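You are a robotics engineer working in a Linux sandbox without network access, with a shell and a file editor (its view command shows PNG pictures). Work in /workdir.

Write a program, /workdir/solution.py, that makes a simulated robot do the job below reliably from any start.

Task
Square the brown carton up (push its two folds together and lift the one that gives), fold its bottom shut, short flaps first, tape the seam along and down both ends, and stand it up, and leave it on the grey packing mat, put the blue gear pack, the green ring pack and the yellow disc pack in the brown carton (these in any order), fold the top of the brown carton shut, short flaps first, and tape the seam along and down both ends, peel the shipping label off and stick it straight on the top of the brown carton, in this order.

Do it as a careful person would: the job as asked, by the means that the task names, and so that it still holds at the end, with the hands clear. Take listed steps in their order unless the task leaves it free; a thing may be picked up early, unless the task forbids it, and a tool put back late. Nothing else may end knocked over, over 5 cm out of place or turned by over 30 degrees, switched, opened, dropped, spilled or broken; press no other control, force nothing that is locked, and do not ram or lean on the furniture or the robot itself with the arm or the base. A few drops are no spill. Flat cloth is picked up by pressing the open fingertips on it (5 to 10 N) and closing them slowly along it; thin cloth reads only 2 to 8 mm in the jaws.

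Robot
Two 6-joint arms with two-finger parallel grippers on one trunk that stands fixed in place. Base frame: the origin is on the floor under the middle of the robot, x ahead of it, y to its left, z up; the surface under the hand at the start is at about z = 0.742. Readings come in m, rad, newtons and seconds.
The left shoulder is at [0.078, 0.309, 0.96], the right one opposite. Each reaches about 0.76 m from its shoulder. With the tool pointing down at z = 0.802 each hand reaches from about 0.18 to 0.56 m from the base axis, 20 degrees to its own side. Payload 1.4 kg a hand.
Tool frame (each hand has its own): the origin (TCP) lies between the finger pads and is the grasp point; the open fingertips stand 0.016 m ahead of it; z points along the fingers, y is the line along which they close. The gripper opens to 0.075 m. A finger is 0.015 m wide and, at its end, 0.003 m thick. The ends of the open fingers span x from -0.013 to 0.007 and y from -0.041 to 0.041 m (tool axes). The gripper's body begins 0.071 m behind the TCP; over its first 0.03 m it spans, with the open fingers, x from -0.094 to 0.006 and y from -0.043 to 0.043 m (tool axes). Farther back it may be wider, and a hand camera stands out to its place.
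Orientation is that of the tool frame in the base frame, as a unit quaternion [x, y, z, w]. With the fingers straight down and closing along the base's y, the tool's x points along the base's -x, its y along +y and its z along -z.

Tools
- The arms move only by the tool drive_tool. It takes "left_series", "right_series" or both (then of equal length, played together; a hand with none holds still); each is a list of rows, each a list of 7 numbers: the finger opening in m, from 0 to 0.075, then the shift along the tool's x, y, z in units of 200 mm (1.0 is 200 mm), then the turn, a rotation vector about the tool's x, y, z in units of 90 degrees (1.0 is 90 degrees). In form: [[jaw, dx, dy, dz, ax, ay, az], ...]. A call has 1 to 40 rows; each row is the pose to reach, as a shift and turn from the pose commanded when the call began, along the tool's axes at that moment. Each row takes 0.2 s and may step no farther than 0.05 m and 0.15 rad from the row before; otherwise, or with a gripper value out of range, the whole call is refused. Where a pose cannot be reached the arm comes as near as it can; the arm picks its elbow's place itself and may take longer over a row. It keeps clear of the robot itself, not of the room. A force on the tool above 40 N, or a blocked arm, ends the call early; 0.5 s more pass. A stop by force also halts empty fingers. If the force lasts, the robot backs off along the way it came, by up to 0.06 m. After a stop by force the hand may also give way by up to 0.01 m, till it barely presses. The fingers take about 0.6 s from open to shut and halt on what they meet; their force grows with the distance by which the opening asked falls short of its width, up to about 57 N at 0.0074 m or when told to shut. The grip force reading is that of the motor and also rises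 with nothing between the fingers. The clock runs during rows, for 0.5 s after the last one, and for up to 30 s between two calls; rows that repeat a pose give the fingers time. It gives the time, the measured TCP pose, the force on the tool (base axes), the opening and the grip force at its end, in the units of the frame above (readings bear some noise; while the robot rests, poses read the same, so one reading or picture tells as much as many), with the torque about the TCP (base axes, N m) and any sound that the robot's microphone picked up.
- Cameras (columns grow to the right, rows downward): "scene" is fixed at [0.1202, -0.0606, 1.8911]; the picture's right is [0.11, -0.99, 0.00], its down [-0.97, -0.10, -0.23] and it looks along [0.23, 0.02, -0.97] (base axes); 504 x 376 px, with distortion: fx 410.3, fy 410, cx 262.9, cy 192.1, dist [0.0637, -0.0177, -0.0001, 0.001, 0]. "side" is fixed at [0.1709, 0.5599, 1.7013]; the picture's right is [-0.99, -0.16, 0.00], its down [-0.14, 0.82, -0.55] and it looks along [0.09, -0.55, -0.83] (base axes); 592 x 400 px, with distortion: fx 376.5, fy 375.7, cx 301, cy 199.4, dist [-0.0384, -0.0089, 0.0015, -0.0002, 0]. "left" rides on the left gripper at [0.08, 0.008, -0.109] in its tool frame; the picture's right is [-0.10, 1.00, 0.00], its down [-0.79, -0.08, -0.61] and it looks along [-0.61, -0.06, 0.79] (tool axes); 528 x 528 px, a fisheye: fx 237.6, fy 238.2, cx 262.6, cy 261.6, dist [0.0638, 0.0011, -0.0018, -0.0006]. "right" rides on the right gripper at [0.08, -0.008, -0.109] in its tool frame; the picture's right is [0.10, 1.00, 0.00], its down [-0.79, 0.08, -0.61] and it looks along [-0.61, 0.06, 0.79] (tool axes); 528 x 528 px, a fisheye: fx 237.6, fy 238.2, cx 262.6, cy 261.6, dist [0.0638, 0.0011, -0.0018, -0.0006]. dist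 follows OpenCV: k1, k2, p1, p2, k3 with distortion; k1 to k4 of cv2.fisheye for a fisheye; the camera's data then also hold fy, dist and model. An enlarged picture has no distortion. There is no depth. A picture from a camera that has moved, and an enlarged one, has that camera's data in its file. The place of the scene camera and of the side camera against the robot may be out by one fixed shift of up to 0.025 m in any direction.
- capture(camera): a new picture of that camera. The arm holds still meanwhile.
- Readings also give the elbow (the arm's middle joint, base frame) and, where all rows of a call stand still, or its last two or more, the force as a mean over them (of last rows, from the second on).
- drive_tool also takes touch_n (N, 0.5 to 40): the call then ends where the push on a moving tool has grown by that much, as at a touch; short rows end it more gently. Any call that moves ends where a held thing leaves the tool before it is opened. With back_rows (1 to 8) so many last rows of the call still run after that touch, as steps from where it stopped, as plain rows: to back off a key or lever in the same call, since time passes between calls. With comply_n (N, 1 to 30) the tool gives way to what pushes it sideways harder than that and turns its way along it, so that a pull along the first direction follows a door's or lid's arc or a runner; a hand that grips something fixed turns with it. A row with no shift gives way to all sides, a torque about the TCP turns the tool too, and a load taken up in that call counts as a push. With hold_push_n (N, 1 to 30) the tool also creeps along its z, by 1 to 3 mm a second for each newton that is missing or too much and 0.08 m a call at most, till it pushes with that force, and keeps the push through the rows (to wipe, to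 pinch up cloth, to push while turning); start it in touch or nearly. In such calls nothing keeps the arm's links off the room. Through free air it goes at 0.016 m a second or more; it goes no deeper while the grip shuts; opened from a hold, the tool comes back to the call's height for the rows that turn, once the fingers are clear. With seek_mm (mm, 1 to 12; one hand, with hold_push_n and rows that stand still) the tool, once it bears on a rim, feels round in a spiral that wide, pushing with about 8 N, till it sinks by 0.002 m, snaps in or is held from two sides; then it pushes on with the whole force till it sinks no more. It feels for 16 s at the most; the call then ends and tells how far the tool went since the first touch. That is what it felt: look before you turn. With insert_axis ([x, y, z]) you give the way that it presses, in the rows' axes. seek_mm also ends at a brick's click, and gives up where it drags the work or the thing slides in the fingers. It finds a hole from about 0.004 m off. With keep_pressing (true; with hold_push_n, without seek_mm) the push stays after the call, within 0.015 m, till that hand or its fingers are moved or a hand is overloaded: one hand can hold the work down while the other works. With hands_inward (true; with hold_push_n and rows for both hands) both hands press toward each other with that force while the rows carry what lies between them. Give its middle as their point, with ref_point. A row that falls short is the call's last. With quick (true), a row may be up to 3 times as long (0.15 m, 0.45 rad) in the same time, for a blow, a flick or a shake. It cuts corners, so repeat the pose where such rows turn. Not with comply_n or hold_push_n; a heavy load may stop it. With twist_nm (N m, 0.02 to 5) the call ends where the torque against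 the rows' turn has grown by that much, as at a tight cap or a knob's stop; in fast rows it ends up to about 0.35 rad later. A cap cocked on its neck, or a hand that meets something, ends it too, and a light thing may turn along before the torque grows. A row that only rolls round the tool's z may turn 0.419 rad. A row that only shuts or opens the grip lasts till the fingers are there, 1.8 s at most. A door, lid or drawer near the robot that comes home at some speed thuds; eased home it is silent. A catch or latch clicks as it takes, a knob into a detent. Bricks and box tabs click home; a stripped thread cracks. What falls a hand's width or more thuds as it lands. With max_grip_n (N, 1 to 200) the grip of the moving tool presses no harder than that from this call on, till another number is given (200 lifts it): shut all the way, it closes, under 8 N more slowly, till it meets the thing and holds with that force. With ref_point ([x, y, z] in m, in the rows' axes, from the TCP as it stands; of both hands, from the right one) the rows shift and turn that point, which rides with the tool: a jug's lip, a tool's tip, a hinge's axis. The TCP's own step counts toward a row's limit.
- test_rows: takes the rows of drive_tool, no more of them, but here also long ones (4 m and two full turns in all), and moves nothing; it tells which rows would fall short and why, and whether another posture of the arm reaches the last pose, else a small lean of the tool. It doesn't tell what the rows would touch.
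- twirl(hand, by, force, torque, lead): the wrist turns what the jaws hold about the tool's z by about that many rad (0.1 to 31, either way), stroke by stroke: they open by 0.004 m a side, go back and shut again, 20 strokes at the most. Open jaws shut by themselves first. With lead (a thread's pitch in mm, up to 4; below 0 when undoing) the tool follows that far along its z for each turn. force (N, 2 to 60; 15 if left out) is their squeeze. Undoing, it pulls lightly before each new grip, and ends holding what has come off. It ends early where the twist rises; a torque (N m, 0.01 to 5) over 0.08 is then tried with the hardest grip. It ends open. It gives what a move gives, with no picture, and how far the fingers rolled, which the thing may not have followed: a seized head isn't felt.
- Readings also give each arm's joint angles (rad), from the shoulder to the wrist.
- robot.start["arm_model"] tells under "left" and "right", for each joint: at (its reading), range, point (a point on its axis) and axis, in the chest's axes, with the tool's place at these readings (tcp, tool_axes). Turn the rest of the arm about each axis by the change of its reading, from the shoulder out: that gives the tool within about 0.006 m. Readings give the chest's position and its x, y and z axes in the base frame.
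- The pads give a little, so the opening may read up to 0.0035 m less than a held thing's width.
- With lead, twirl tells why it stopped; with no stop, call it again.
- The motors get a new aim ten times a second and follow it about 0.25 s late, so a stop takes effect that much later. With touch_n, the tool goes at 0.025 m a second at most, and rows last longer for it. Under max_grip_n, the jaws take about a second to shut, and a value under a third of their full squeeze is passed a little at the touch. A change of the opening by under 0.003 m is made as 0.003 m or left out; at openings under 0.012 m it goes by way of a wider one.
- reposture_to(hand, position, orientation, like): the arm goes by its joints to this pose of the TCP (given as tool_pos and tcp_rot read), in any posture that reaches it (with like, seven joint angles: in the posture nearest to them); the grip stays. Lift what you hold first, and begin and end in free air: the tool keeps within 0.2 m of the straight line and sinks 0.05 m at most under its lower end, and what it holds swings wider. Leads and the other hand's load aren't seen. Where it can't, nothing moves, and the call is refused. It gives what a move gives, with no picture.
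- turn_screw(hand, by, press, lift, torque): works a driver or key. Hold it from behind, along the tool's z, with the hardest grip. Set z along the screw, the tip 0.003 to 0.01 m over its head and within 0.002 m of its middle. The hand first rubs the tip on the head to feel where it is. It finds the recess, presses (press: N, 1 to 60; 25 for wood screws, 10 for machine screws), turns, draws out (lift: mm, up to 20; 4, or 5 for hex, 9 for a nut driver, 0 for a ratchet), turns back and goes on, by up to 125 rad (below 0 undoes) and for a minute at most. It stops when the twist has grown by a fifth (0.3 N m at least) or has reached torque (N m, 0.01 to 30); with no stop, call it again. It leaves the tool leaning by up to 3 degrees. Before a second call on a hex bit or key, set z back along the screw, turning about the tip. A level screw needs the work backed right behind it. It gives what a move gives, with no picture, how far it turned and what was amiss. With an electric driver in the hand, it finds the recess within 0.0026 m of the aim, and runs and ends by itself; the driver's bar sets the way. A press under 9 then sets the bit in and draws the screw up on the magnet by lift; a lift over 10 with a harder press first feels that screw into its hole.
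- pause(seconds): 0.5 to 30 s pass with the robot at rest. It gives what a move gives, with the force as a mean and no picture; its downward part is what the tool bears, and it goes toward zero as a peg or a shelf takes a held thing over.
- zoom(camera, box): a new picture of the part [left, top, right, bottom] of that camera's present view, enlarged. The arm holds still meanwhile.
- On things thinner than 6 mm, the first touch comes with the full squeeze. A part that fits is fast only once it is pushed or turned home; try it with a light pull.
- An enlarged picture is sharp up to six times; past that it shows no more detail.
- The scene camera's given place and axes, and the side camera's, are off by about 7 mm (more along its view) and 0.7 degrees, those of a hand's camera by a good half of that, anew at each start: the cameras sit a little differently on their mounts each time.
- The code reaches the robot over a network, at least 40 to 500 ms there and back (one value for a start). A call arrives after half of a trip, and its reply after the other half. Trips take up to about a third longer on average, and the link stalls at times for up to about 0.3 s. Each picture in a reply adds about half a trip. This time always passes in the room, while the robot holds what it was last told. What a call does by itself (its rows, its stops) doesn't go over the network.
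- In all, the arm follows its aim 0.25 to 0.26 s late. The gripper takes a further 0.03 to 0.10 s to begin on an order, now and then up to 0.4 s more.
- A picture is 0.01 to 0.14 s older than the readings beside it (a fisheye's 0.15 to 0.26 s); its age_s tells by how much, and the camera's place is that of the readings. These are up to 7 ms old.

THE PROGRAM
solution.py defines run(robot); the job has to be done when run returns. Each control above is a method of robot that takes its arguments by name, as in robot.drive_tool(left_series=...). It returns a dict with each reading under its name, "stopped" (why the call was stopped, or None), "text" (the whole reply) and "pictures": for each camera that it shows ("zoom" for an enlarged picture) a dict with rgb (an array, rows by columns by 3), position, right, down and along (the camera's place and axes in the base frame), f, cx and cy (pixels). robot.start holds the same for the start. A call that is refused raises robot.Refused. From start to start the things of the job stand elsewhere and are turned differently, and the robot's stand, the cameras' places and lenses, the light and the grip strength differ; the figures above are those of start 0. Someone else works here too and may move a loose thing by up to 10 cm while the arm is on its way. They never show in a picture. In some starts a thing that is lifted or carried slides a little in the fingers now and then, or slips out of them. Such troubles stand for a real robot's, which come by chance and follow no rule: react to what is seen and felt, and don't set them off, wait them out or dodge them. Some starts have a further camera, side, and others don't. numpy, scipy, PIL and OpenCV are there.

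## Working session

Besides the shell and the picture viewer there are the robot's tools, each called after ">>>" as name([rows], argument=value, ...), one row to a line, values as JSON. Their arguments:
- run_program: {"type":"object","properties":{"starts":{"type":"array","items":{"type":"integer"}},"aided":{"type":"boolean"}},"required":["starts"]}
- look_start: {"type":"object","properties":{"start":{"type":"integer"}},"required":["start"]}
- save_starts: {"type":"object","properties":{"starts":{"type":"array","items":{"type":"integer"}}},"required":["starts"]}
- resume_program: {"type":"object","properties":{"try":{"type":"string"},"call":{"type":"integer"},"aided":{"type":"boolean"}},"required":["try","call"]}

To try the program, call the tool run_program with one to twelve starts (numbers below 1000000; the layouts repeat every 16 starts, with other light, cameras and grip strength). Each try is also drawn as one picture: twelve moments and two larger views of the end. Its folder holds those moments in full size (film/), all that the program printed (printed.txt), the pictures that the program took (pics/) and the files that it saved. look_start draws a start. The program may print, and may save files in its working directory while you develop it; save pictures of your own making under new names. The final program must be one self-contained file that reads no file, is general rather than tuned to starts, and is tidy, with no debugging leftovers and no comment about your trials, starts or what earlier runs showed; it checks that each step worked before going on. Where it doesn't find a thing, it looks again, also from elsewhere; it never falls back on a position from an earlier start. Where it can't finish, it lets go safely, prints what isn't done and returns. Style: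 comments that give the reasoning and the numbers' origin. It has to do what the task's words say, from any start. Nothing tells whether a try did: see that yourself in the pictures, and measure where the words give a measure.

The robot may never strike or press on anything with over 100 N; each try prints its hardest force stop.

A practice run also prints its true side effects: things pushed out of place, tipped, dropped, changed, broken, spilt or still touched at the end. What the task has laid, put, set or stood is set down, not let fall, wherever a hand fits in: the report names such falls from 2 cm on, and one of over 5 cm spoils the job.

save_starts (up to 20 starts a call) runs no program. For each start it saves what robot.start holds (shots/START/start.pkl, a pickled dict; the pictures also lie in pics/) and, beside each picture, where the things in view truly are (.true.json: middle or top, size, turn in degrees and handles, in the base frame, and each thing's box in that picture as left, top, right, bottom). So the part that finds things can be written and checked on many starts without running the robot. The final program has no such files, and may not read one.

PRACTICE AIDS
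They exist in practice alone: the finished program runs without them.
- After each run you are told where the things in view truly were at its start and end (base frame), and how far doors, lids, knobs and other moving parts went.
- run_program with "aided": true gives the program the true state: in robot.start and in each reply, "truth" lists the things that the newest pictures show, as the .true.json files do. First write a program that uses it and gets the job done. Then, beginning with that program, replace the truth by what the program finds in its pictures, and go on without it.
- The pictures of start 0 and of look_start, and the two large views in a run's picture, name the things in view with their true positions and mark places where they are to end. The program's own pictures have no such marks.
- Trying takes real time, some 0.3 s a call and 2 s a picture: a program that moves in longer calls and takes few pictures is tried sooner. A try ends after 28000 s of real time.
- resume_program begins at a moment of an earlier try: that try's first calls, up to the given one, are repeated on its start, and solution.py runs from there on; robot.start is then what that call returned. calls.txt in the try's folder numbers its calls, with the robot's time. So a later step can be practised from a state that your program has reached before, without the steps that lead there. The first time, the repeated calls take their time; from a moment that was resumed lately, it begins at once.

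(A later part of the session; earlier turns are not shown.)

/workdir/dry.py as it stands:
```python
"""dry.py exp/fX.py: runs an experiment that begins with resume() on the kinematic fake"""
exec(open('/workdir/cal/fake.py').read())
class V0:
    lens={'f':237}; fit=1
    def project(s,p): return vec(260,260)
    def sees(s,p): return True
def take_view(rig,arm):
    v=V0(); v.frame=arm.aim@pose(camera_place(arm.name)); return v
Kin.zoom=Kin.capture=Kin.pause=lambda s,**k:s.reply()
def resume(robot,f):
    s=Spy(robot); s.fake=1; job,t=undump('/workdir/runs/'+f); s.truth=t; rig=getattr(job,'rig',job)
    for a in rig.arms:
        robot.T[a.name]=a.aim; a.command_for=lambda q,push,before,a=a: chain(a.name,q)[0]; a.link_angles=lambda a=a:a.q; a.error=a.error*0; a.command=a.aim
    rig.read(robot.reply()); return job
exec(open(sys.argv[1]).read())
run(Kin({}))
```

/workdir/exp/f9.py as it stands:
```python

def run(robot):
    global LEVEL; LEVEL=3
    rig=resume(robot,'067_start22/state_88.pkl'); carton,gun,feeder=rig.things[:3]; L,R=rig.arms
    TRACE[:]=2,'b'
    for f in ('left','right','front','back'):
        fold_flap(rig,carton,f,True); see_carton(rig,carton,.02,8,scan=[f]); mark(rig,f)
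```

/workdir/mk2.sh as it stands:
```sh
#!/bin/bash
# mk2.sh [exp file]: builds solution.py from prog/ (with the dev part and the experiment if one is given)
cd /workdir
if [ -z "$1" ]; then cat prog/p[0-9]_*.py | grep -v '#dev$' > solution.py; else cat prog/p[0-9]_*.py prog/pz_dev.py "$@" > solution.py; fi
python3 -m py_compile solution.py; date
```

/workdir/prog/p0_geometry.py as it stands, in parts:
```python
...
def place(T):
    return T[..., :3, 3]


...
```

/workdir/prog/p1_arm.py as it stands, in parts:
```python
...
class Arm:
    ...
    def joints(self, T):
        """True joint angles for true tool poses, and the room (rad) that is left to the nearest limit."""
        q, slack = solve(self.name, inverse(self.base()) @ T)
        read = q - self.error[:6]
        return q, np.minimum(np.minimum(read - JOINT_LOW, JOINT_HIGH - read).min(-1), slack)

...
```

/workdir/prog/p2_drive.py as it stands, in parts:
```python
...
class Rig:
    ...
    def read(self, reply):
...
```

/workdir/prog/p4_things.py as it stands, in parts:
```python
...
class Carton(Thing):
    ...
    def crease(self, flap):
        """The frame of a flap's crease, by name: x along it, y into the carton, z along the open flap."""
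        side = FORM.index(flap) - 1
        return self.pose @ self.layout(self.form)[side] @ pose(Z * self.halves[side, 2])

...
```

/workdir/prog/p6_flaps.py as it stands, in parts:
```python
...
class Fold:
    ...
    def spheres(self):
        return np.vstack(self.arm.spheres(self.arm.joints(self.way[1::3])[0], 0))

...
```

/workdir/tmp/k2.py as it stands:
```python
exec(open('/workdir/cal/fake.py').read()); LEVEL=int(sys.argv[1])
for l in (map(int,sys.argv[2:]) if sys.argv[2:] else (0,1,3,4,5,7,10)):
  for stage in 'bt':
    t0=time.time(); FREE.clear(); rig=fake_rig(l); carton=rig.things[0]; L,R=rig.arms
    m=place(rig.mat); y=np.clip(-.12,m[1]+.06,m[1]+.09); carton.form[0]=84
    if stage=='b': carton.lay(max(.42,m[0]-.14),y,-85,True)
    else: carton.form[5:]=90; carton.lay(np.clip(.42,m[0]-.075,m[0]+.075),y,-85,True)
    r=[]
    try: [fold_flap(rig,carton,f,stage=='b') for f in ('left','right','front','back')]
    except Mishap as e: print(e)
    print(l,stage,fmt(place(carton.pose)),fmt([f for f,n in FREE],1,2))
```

```bash
cd /workdir; python3 - <<'EOF'
def sub(f,a,b,n=1):
    s=open(f).read(); assert a in s,(f,a); open(f,'w').write(s.replace(a,b,n))
f='prog/p6_flaps.py'
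sub(f,'''        return np.vstack(self.arm.spheres(self.arm.joints(self.way[1::3])[0], 0))''','''        """Where the arm goes, but for what dips into the carton."""
        spheres = np.vstack(self.arm.spheres(self.arm.joints(self.way[1::3])[0], 0))
        return spheres[spheres[:, 2] > place(self.carton.crease(self.flap))[2]]''')
EOF
python3 tmp/k2.py 3 0 3 4 5 10 | grep -v 'fold the'; python3 dry.py exp/f9.py >/dev/null && ./mk2.sh exp/f9.py
```

```text
   plan l back the carton 1.00 [2 45 0 65 109]
   plan l steady the carton 0.93 [-91 41 67]
0 b [420 -160 867] [0.76 1.00 0.54 0.93 1.00 1.00]
0 t [420 -160 794] [0.76 0.56 1.00 1.00]
   plan l back the carton 1.00 [4 45 0 65 109]
   plan l steady the carton 1.00 [-87 45 64]
3 b [420 -120 867] [0.67 1.00 0.55 1.00 1.00 0.95]
3 t [420 -120 794] [0.67 0.51 1.00 1.00]
   plan l back the carton 1.00 [3 45 0 65 109]
   plan l steady the carton 1.00 [-86 44 58]
4 b [445 -160 867] [0.75 1.00 0.54 1.00 1.00 0.99]
4 t [510 -160 794] [0.88 0.57 1.00 0.92]
   plan l back the carton 1.00 [-13 47 -3 64 98]
   plan l steady the carton 0.93 [-89 43 64]
5 b [420 -260 867] [0.99 1.00 0.60 0.93 1.00 0.57]
5 t [460 -260 794] [0.86 0.56 1.00 0.75]
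   plan l back the carton 1.00 [1 45 0 65 109]
   plan l steady the carton 0.97 [-91 40 65]
10 b [420 -90 867] [0.56 1.00 0.53 0.97 1.00 1.00]
10 t [420 -90 794] [0.67 0.52 1.00 1.00]
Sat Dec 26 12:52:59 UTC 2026
```

>>> resume_program(try="067_start22", call=88, aided=true)

```text
start 22: the program crashed; ended at 355 s after 130 calls; force stops 0; side effects: pk carton front bottom is still touched; picture: runs/079_start22/film.png
truly, at the start (base frame, m): grey packing mat top [0.385, -0.25, 0.742], turned -90.0 degrees; blue gear pack middle [0.365, 0.194, 0.754], turned -23.0 degrees; brown carton inside top [0.38, -0.178, 0.82], turned -172.0 degrees; green ring pack middle [0.233, 0.035, 0.755], turned -68.0 degrees; yellow disc pack middle [0.452, 0.069, 0.754], turned 3.0 degrees; shipping label middle [0.55, 0.064, 0.815], turned -101.0 degrees; brown carton left wall middle [0.42, -0.217, 0.75], turned to 2.0 degrees (shut 90.0, open 0.0); brown carton left bottom flap middle [0.409, -0.133, 0.75], turned to 0.0 degrees (shut 90.0, open 0.0); brown carton left top flap middle [0.432, -0.302, 0.75], turned to 0.0 degrees (shut 90.0, open 0.0); brown carton front bottom flap middle [0.374, -0.134, 0.744], turned to 0.0 degrees (shut 90.0, open 0.0); brown carton front top flap middle [0.397, -0.31, 0.744], turned to 0.0 degrees (shut 90.0, open 0.0); brown carton back wall middle [0.237, -0.242, 0.753], turned to 178.0 degrees (shut 90.0, open 0.0); brown carton back bottom flap middle [0.225, -0.154, 0.753], turned to 0.0 degrees (shut 90.0, open 0.0); brown carton back top flap middle [0.249, -0.33, 0.753], turned to 0.0 degrees (shut 90.0, open 0.0); brown carton right bottom flap middle [0.191, -0.163, 0.746], turned to -0.0 degrees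 (shut 90.0, open 0.0); leaflet middle [0.707, -0.406, 0.873], turned -94.0 degrees
truly, at the end (base frame, m): brown carton middle [0.375, -0.18, 0.868], turned -82.0 degrees; grey packing mat top [0.385, -0.25, 0.742], turned -90.0 degrees; blue gear pack middle [0.365, 0.194, 0.754], turned -23.0 degrees; brown carton inside top [0.452, -0.169, 0.911], turned -82.0 degrees; green ring pack middle [0.233, 0.035, 0.755], turned -68.0 degrees; yellow disc pack middle [0.452, 0.069, 0.754], turned 3.0 degrees; shipping label middle [0.55, 0.064, 0.815], turned -101.0 degrees; brown carton front bottom flap middle [0.408, -0.175, 0.941], turned to 53.9 degrees (shut 90.0, open 0.0); brown carton left bottom flap middle [0.443, -0.094, 0.905], turned to 102.3 degrees (shut 90.0, open 0.0); brown carton right bottom flap middle [0.461, -0.242, 0.905], turned to 102.5 degrees (shut 90.0, open 0.0); brown carton left wall middle [0.436, -0.057, 0.866], turned to 91.2 degrees (shut 90.0, open 0.0); brown carton back bottom flap middle [0.529, -0.156, 0.953], turned to 1.0 degrees (shut 90.0, open 0.0); brown carton back wall middle [0.527, -0.156, 0.865], turned to 88.8 degrees (shut 90.0, open 0.0); brown carton right wall middle [0.466, -0.279, 0.866], turned to 91.2 degrees (shut 90.0, open 0.0); brown carton front top flap middle [0.372, -0.18, 0.78], turned to -1.4 degrees (shut 90.0, open 0.0); brown carton left top flap middle [0.434, -0.058, 0.782], turned to 0.9 degrees (shut 90.0, open 0.0)
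truly, parts that move: brown carton left wall turns from 90 (shut) to 0 (open) degrees: 2 at the start, 2 to 91.2 on the way, 91.2 at the end; brown carton left bottom flap turns from 90 (shut) to 0 (open) degrees: 0 at the start, 0 to 172 on the way, 102.3 at the end; brown carton left top flap turns from 90 (shut) to 0 (open) degrees: 0 at the start, 0 to 1.2 on the way, 0.9 at the end; brown carton front bottom flap turns from 90 (shut) to 0 (open) degrees: 0 at the start, -5 to 59.1 on the way, 53.9 at the end; brown carton front top flap turns from 90 (shut) to 0 (open) degrees: 0 at the start, -2.2 to 4.3 on the way, -1.4 at the end; brown carton back wall turns from 90 (shut) to 0 (open) degrees: 178 at the start, 88.8 to 178 on the way, 88.8 at the end; brown carton back bottom flap turns from 90 (shut) to 0 (open) degrees: 0 at the start, 0 to 1.1 on the way, 1 at the end; brown carton back top flap turns from 90 (shut) to 0 (open) degrees: 0 at the start, -0.7 to 17.9 on the way, 17.9 at the end
=1 fbf=-5 lbf=102 rbf=148 rw=87
    t 170 11 r[-4 -4 -6]F[2 -4 -2] l[-1 -1 1]F[-0 -0 -5] 
    t 174 12 r[2 -1 1]F[-1 -6 -1] l[-6 -4 1]F[-0 -0 -5] [329 -175 868] -85 t87 bbf=1 fbf=-4 lbf=102 rbf=172 rw=87
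   watch 176 l[-6 -4 1][2 -4 2] r[2 -1 1][2 6 -0] bbf=1 fbf=-3 lbf=102 rbf=172 btf=1 ftf=2 ltf=1 rtf=0 bw=93 lw=87 rw=87
  saw 184 carton 0.72 [411 -165 865] yaw -83.9 [89 -0 102 0 122 1 -0 0 -0] moved [-2 -2 -4]
      err [0.1 1.0 -3.7] -0.8 bbf=1 fbf=-1 lbf=102 rbf=103 btf=1 ftf=2 ltf=1 rtf=0 bw=93 lw=87 rw=87
== right at call 184, t 316, real 236
   plan l fold the front flap 1.00 [-4 -60 -2 30]
    t 195 0 l[14 3 -3]F[5 1 -9] r[-1 -0 -2]F[0 0 0] [338 -174 868] -83 t90 bbf=1 fbf=10 lbf=102 rbf=103 rw=87
    t 196 1 l[7 2 -2]F[4 0 -6] r[-1 -0 -3]F[0 0 0] 
    t 198 2 l[-3 -2 5]F[2 0 -5] r[-1 -0 -3]F[0 0 0] [354 -176 868] -83 t91 bbf=1 fbf=14 lbf=102 rbf=103 rw=89
    t 202 3 l[5 -3 2]F[0 2 -8] r[-1 -0 -3]F[0 0 0] 
    t 206 4 l[1 6 -5]F[4 2 -8] r[-1 -0 -3]F[0 0 0] [372 -171 868] -82 t91 bbf=1 fbf=46 lbf=102 rbf=102 rw=87
    t 213 5 l[-4 -0 5]F[7 -1 -13] r[-1 -0 -4]F[0 0 0] 
   >> 218 ['stopped in row 2 (left hand): the arm was blocked; the commanded pose is now the measured one']
Traceback (most recent call last):
  File "solution.py", line 1696, in run
    fold_flap(rig,carton,f,True); see_carton(rig,carton,.02,8,scan=[f]); mark(rig,f)
    ~~~~~~~~~^^^^^^^^^^^^^^^^^^^
  File "solution.py", line 1591, in fold_flap
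    return fold.run(rig)
           ~~~~~~~~^^^^^
  File "solution.py", line 1523, in run
    for k in rig.follow(arm, self.way[1:], self.pushes, most=16, tolerance=0.006):
             ~~~~~~~~~~^^^^^^^^^^^^^^^^^^^^^^^^^^^^^^^^^^^^^^^^^^^^^^^^^^^^^^^^^^
  File "solution.py", line 540, in follow
    self.move({arm: T}, {arm: arm.bearable(push + more, most)}, step=0.007, least=2)
    ~~~~~~~~~^^^^^^^^^^^^^^^^^^^^^^^^^^^^^^^^^^^^^^^^^^^^^^^^^^^^^^^^^^^^^^^^^^^^^^^
  File "solution.py", line 506, in move
    self.send(commands, rest, options)
    ~~~~~~~~~^^^^^^^^^^^^^^^^^^^^^^^^^
  File "solution.py", line 531, in send
    raise Mishap(f"a move was cut short ({reply['stopped'] or 'out of reach'})")
<run_path>.Mishap: a move was cut short (stopped in row 2 (left hand): the arm was blocked; the commanded pose is now the measured one)
```

```bash
cd /workdir; d=$(ls -d runs/* | sort -V | tail -1); head -34 $d/printed.txt | cut -c1-150
```

```text
   plan r fold the left flap 0.86 [-11 10 102 28] 13:T7#14=9
   plan l back the carton 1.00 [-7 44 -2 67 133]
    t 96 0 r[-1 -3 -4]F[0 -4 -7] l[0 0 0]F[0 0 0] [336 -167 868] -83 t90 bbf=1 fbf=0 lbf=1 rbf=-1 rw=85
    t 97 1 r[-1 -2 -5]F[0 -2 -5] l[0 0 0]F[0 0 0] 
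    t 99 2 r[-0 -0 -3]F[0 -2 -4] l[0 0 0]F[0 0 0] [337 -171 868] -83 t90 bbf=1 fbf=0 lbf=26 rbf=-1 rw=85
    t 100 3 r[-0 -0 -3]F[1 -2 -3] l[0 0 0]F[0 0 0] 
    t 102 4 r[0 -1 -2]F[1 -2 -3] l[0 -0 0]F[0 0 0] [337 -171 868] -83 t90 bbf=1 fbf=-2 lbf=53 rbf=-1 rw=85
    t 105 5 r[0 3 0]F[-1 -4 -6] l[1 -0 0]F[0 0 0] 
    t 109 6 r[-3 -2 -7]F[-1 -4 -8] l[1 -1 0]F[0 0 0] [332 -177 868] -84 t90 bbf=1 fbf=-2 lbf=90 rbf=-1 rw=85
    t 114 7 r[1 -3 -9]F[2 1 -5] l[1 -1 0]F[0 0 0] 
    t 116 8 r[4 1 0]F[2 3 -4] l[1 -1 0]F[0 0 0] [332 -167 869] -88 t90 bbf=1 fbf=-1 lbf=114 rbf=-1 rw=85
    t 117 9 r[4 3 0]F[2 4 -4] l[1 -1 0]F[0 0 0] 
    t 119 10 r[3 3 -1]F[1 4 -3] l[1 -1 -0]F[0 0 0] [331 -167 869] -87 t90 bbf=1 fbf=-1 lbf=156 rbf=-1 rw=86
    t 120 11 r[-1 3 -2]F[0 5 -2] l[1 -1 -0]F[0 0 0] 
    t 125 12 r[3 -3 -1]F[-3 7 -1] l[5 6 -3]F[0 0 0] [338 -165 869] -83 t90 bbf=1 fbf=-1 lbf=172 rbf=-1 rw=87
   watch 127 l[5 6 -3][-1 7 1] r[3 -3 -1][-2 -10 1] bbf=1 fbf=-1 lbf=172 rbf=-1 btf=2 ftf=1 ltf=1 rtf=0 bw=93 lw=87 rw=87
  saw 133 carton 0.87 [414 -163 869] yaw -82.7 [87 -1 -1 2 120 1 -0 -1 1] moved [2 2 -0]
      err [-0.4 -0.3 1.1] 0.5 bbf=1 fbf=-1 lbf=121 rbf=-1 btf=1 ftf=1 ltf=1 rtf=0 bw=93 lw=87 rw=87
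== left at call 133, t 248, real 103
   plan r fold the right flap 0.79 [5 -15 88 27] 13:T6#77=16
   plan l steady the carton 0.69 [-92 43 68] 1:arm31#16
    t 147 0 r[1 7 -0]F[-1 -0 -9] l[-1 -2 1]F[-0 -0 -5] [337 -171 868] -83 t90 bbf=1 fbf=-5 lbf=113 rbf=3 rw=87
    t 151 1 r[0 -5 0]F[-1 2 -8] l[-1 -2 1]F[-0 -0 -5] 
    t 153 2 r[-0 -3 2]F[-1 2 -7] l[-1 -2 1]F[-0 -0 -5] [336 -171 868] -83 t90 bbf=1 fbf=-5 lbf=103 rbf=21 rw=88
    t 154 3 r[-1 7 -3]F[-1 2 -7] l[-1 -2 1]F[-0 -0 -5] 
    t 156 4 r[-5 -0 -7]F[-1 1 -6] l[-1 -2 1]F[-0 -0 -5] [336 -171 868] -83 t90 bbf=1 fbf=-5 lbf=103 rbf=57 rw=88
    t 159 5 r[-1 -1 -6]F[2 3 -4] l[-1 -1 1]F[-0 -0 -5] 
    t 161 6 r[3 1 -1]F[2 2 -4] l[-1 -1 1]F[-0 -0 -5] [338 -171 868] -82 t90 bbf=1 fbf=-5 lbf=102 rbf=83 rw=88
    t 162 7 r[4 2 -1]F[1 1 -5] l[-1 -1 1]F[-0 -0 -5] 
    t 164 8 r[5 2 1]F[1 -1 -5] l[-1 -1 1]F[-0 -0 -5] [338 -171 868] -82 t90 bbf=1 fbf=-5 lbf=102 rbf=110 rw=88
    t 165 9 r[5 2 1]F[0 -2 -4] l[-1 -1 1]F[-0 -0 -5] 
    t 167 10 r[3 -0 0]F[-1 -3 -4] l[-1 -1 1]F[-0 -0 -5] [338 -171 868] -82 t90 bbf=1 fbf=-5 lbf=102 rbf=148 rw=87
    t 170 11 r[-4 -4 -6]F[2 -4 -2] l[-1 -1 1]F[-0 -0 -5] 
    t 174 12 r[2 -1 1]F[-1 -6 -1] l[-6 -4 1]F[-0 -0 -5] [329 -175 868] -85 t87 bbf=1 fbf=-4 lbf=102 rbf=172 rw=87
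```

```bash
cd /workdir; tail -3 runs/079_start22/calls.txt | cut -c1-400; grep -l "was blocked" runs/*/printed.txt; cat exp/e31.py; grep -n "def fold_long" -A28 src/steps0.py; grep -n "def hook" -A22 src/geo0.py
```

```text
216 352.6 s drive_tool
217 353.6 s drive_tool
218 355.1 s drive_tool
runs/048_start19/printed.txt
runs/075_start22/printed.txt
runs/077_start22/printed.txt
runs/078_start22/printed.txt
runs/079_start22/printed.txt

def run(robot):
    b = Bot(robot); b.cap('scene')
    C, yaw = box_frame(b); A, B = C[:3, 0], C[:3, 1]; P=lambda a,bb,z: app(C,V(a,bb,z))
    b.go(left=put(P(-.06,-.02,.275),ori(yaw,60,0)),right=put(P(.09,0,.28),ori(yaw+150,50,0)),quiet=True)
    b.go(right=put(P(.17,0,.28),ori(yaw+135,50,0)),quiet=True)
    fold_long(b,'left',1,-18,65,-.03,.1775)
    b.go(left=put(P(-.17,-.02,.28),ori(yaw,60,0)),quiet=True,jl=.075)
    fold_long(b,'right',-1,150,58,.02,.1775)
    b.go(right=put(P(.17,0,.28),ori(yaw+135,50,0)),quiet=True); see(b)
    C, yaw = box_frame(b); A, B = C[:3, 0], C[:3, 1]; b.mem['C']=C; b.at['left']=V(.006,0,.016)
    b.go(left=[put(P(-.07,0,z),ori(yaw,55,0),V(.006,0,.016)) for z in (.26,.22,.181)],fl=[Z*0,-Z*6,-Z*10],step=.01,hold=1); see(b)
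    b.go(fl=-Z*16,n=2,hold=1); see(b); b.cap('side')
    get_gun(b,pose(V(.469,-.541,.769),rot(Z,10)))
    glide(b,'right',gun_pose(P(.2,0,.15),-A,95)@b.mem['Tg'],hold=1); see(b); b.show('gun')
43:def fold_long(b, h, s, daz, tilt, a0, zh, look=True):
44-    b.cap('scene'); C, yaw = box_frame(b); R=ori(yaw+daz,tilt,0)
45-    H=lambda t,lift=0: hook(C,s,R,t,zh,a0,d=.024,lift=lift)[0]; _,b.at[h],inw,nu=hook(C,s,R,0,zh,a0)
46-    def F(t):
47-        n=math.radians(min(nu,90-t)); f=.38/(.075*math.sin(math.radians(t+nu))) if t<90-nu else 7.5
48-        return f*(inw*math.sin(n)-Z*math.cos(n))
49-    k='fl' if h=='left' else 'fr_'
50-    b.go(**{h:H(0,.04)},quiet=True); b.go(**{h:H(0,.002)},step=.01,hold=1,quiet=True); b.go(**{k:F(0)*.7},n=2,quiet=True)
51-    for ths in ((5,15,30),(45,60),(75,92)):
52-        b.go(**{h:[H(t) for t in ths],k:[F(t) for t in ths]},step=0.008,hold=1)
53-        if look: see(b); b.cap('side')
54-    b.go(**{h:[H(70),H(45,.005),H(35,.035)],k:[-Z*3,Z*0,Z*0]},quiet=True); see(b)
55-def roll(b, a, z, ph, nd, N, k=(1,1), n=3, say=True):
56-    """roller to (a,z) in the box frame; nd: surface normal's angle from +a toward up; N push"""
57-    C=b.mem['C']; A,B=C[:3,0],C[:3,1]; nn=A*math.cos(math.radians(nd))+Z*math.sin(math.radians(nd)); t=np.cross(nn,B)
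58-    D=b.mem.setdefault('D',np.zeros(3)); p=app(C,V(a,0,z))
59-    r=b.go(right=gun_pose(p,-A,ph)@b.mem['Tg'],fr_=D-nn*N+t*b.mem.get('pull',0),n=n,step=.008,quiet=True)
60-    e=app(b.T['right'],b.at['right'])-p; q=app(inv(C),p+e)
61-    D-=110*(k[0]*t*(e@t)+k[1]*B*(e@B))+(110*nn*(e@nn) if N==0 else 0)
62-    er=np.degrees(logR(b.T['right'][:3,:3]@b.des['right'][:3,:3].T))@C[:3,:3]
63-    if say: print('  roll %.0f %.0f p%.0f ->'%(a*1e3,z*1e3,ph),(q*1e3).round(),'rot',er.round(),'D',(D@C[:3,:3]).round(1),'felt',(b.felt('right')@C[:3,:3]).round())
64-    return q
83:def hook(C, s, R, th, zh, a0, d=.028, lift=0):
84-    """finger edge across the free edge of long flap s (1 front, -1 back); returns pose, contact point (tool), inward direction"""
85-    inw=C[:3,1]*s; sy=np.sign((R@Y)@(inw-Z))
86-    at=V(.006,sy*(.003+.47*d),.016-d); tip=V(.006,sy*.003,.016); w=R@(at-tip); nu=math.degrees(math.atan2(w[2],w@inw)); L=math.hypot(w[2],w@inw)
87-    t=math.radians(th); H=app(C,V(a0,-s*.0765,zh)); dirn=inw*math.sin(t)+Z*math.cos(t); n=Z*math.sin(t)-inw*math.cos(t)
88-    if th<90-nu: p=H+dirn*.075+n*.002
89-    else: p=H+dirn*(.075-L)+n*.002+inw*(w@inw)+Z*w[2]
90-    return put(p+Z*lift,R,at), at, inw, nu
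```

```bash
cd /workdir && ls && wc -l prog/*.py && cat prog/p6_flaps.py
```

```text
__pycache__
cal
dry.py
exp
lastm.sh
lib.py
lib2.py
mk.sh
mk2.sh
mont.py
pics
prog
rect.py
runs
short.sh
shots
solution.py
src
start0
tmp
  140 prog/p0_geometry.py
  289 prog/p1_arm.py
  218 prog/p2_drive.py
  367 prog/p3_vision.py
  286 prog/p4_things.py
  166 prog/p5_carton.py
  132 prog/p6_flaps.py
   91 prog/pz_dev.py
 1689 total


# ---------------------------------------------------------------------------------------------------------
# Folding the flaps. A crease springs back to about 0.54 of the largest angle to which it was folded.
# ---------------------------------------------------------------------------------------------------------
# The four edges of the shut fingers: the corner of the tip where each begins, and its direction from there.
FINGER_CORNERS = np.array([(x, y, TIP[2]) for x in (0.005, -0.008) for y in (-0.003, 0.003)])
FINGER_EDGES = np.array([(x, y, -1) for x in (0.03, -0.85) for y in (-0.47, 0.47)])


class Fold:
    """The plan to fold a flap. An edge of the shut fingers, which slants up toward the carton's middle, is laid
    across the flap's free edge and pressed down; later the fingertip comes to lie on the flap's face. Short flaps
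    go right down into the carton, so that they come to rest level. Long ones end on the short ones."""

    def __init__(self, rig, arm, carton, flap):
        self.arm, self.carton, self.flap, self.short = arm, carton, flap, flap in ("left", "right")
        self.end, torque = (168, 0.27) if self.short else (94, 0.38)    # N m, measured; alike at all angles
        self.angles = angles = np.linspace(min(carton.angle(flap), 80), self.end, 13 if self.short else 7)
        crease, overhang = carton.crease(flap), 0.018
        rims = turn(X, -angles) @ (0, -THICK / 2, FLAP)

        def make(along, aside, roll, slant):
            R = turn(Y, aside) @ turn(Z, roll) @ DOWN
            edges = (FINGER_EDGES @ np.swapaxes(R, 1, 2))[..., 1:]
            lowest, rise = heading(edges).argmin(1), slant - heading(edges).min(1)
            extent = norm(edges)[np.arange(len(R)), lowest]
            leads = np.minimum(slant[:, None], 90 - angles)     # of the line from the fingertip to the flap's edge
            tips = rims + along[:, None, None] * X - overhang * turn(X, leads)[..., 1]
            way = crease @ holding(tips, (turn(X, rise) @ R)[:, None], FINGER_CORNERS[lowest, None])
            levers = np.where(leads < slant[:, None], FLAP - overhang, FLAP * sind(angles + leads))
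            pushes = -(axes(crease) @ turn(X, leads))[..., 2] * (torque / levers)[..., None]
            good = (extent > 0.65) & (heading(edges).max(1) + rise < 269 - self.end) & ((lowest < 2) != self.short)
            return (only(good, np.concatenate([shifted(way[:, :1], 0.025 * Z), way], 1)), pushes,
                    FINGER_CORNERS[lowest] + FINGER_EDGES[lowest] * (0.6 * overhang / extent)[:, None])

        # On a long flap the push has to point within the carton's footprint, or an empty carton would tip.
        ranges = [(-0.04, 0, 0.04), (-25, 0, 25), (60, 90, 120), (24, 30, 45)]
        if not self.short:
            s = 1 if (flap == "front") == (arm is rig.left) else -1     # the way along the crease that it points
            ranges = [(-0.07, 0, 0.07), np.sort(vec(-35, -60, -80) * s), vec(-60, 0, 60) + 90 - 90 * s, (28, 30, 33)]
        checks = {k + 1: {"touched": carton.posed(**{flap: angles[max(k, 0)]}).boxes()}
                  for k in (-1, *range(0, len(angles), 2 + self.short))}
        self.way, self.pushes, self.point = rig.plan(arm, f"fold the {flap} flap", make, ranges, checks,
                                                     gap=0, but=["carton"], beside=FAR_AWAY, tip=0.045)

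    def spheres(self):
        """Where the arm goes, but for what dips into the carton."""
        spheres = np.vstack(self.arm.spheres(self.arm.joints(self.way[1::3])[0], 0))
        return spheres[spheres[:, 2] > place(self.carton.crease(self.flap))[2]]

    def run(self, rig):
        arm, reached = self.arm, self.angles[0]
        arm.point = self.point
        rig.travel(arm, self.way[0], 0)
        rig.settle(arm, shifted(self.way[1], 0.004 * Z), 0.002, step=0.01)
        for k in rig.follow(arm, self.way[1:], self.pushes, most=16, tolerance=0.006):
            reached = self.angles[k]
        watch(rig, *rig.arms)  #dev
        rest = 0.54 * reached
        back = list(self.way[1:][(self.angles > rest - 20) & (self.angles <= reached)][::-1])
        rig.move({arm: back + [shifted(back[-1], 0.025 * Z)]}, {arm: np.zeros((len(back) + 1, 3))}, step=0.012)
        self.carton.form = self.carton.posed(**{self.flap: rest}).form
        if reached < self.angles[-2]:
            raise Mishap(f"the {self.flap} flap is caught")


def pinch(rig, arm, way):
    """Closes on a flap at the second pose of the way, from where the hand waits at the first."""
    arm.point, opening = 0 * Z, arm.jaw
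    rig.move({arm: way[1]}, step=0.012, rest=1)
    rig.set_jaw(arm, 0)
    if not 0.0005 < arm.gap < 0.007:        # the card reads about 0.003
        rig.set_jaw(arm, opening)
        rig.move({arm: way[0]})
        raise Mishap("the flap wasn't caught")


def back_left_wall(rig, carton, fold):
    """The left fingertip stands against the left wall, across from where the folding one will end."""
    arm, wall = rig.left, carton.crease("left")
    inward = wall[:3, 1]

    def make(along, depth, azimuth, tilt, roll):
        R = attitude(carton.yaw + azimuth, tilt, roll)
        points = leading(R, inward)
        touch = holding(carry(wall, np.c_[along, 0 * along - THICK / 2, -depth]), R, points)
        return np.stack([shifted(touch, -0.025 * inward), touch], 1), points

    middle = carry(inverse(wall), carry(fold.way[-1], fold.point))[0]
    way, arm.point = rig.plan(arm, "back the carton", make,
                              [middle + vec(-0.008, 0, 0.008), (0.035, 0.045, 0.06), (-50, 0, 50), (45, 65, 90), (-180, 180)],
                              {0: {}, 1: {}}, gap=0, touched=carton.boxes(), but=["carton"], beside=fold.spheres())
    rig.travel(arm, way[0], 0)
    rig.settle(arm, way[1], step=0.008)
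    return way[0]


def steady_by_flap(rig, carton, fold):
    """The left hand pinches the end of the front flap, leans it out of the short flap's way and bears down on it."""
    arm, crease = rig.left, carton.crease("front")

    def make(along, height, tilt):
        grips = pose(np.c_[along, 0 * along, height], attitude(0, tilt))
        held = crease @ pose(0 * Z, turn(X, vec(-carton.angle("front"), 5))) @ grips[:, None]
        clear = held @ pose(-Z * 0.06)
        return [np.concatenate([clear[:, :1], held, clear[:, 1:]], 1)]

    others = carton.boxes()[:4] + carton.boxes()[5:]
    way, = rig.plan(arm, "steady the carton", make, [(-0.095, -0.085, -0.03), (0.03, 0.045, 0.06), (20, 55, 85)],
                    {0: {"but": ()}, 1: {}}, gap=0.03, touched=others, tip=0, but=["carton"], beside=fold.spheres())
    rig.travel(arm, way[0], 0.03)
    pinch(rig, arm, way)
    rig.move({arm: way[2]}, {arm: -5 * Z}, least=4, rest=1)
    return way[3]


def fold_flap(rig, carton, flap, light):
    """The left hand can't reach down into the carton, so the right one folds both short flaps. These take an
    outward push in the end, from which a light carton would tip if the left hand didn't help."""
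    arms = [rig.left, rig.right] if flap == "front" else [rig.right, rig.left] if flap == "back" else [rig.right]
    fold = first_of(lambda arm: Fold(rig, arm, carton, flap), arms)
    if not (light and fold.short):
        rig.park(rig.other(fold.arm))
        return fold.run(rig)
    rig.park(rig.right)
    clear = (back_left_wall if flap == "left" else steady_by_flap)(rig, carton, fold)
    fold.run(rig)
    if flap == "right":
        rig.move({rig.left: rig.left.aim}, {rig.left: 0 * Z}, least=2)
        rig.set_jaw(rig.left, 0.03)
    rig.move({rig.left: clear})
```

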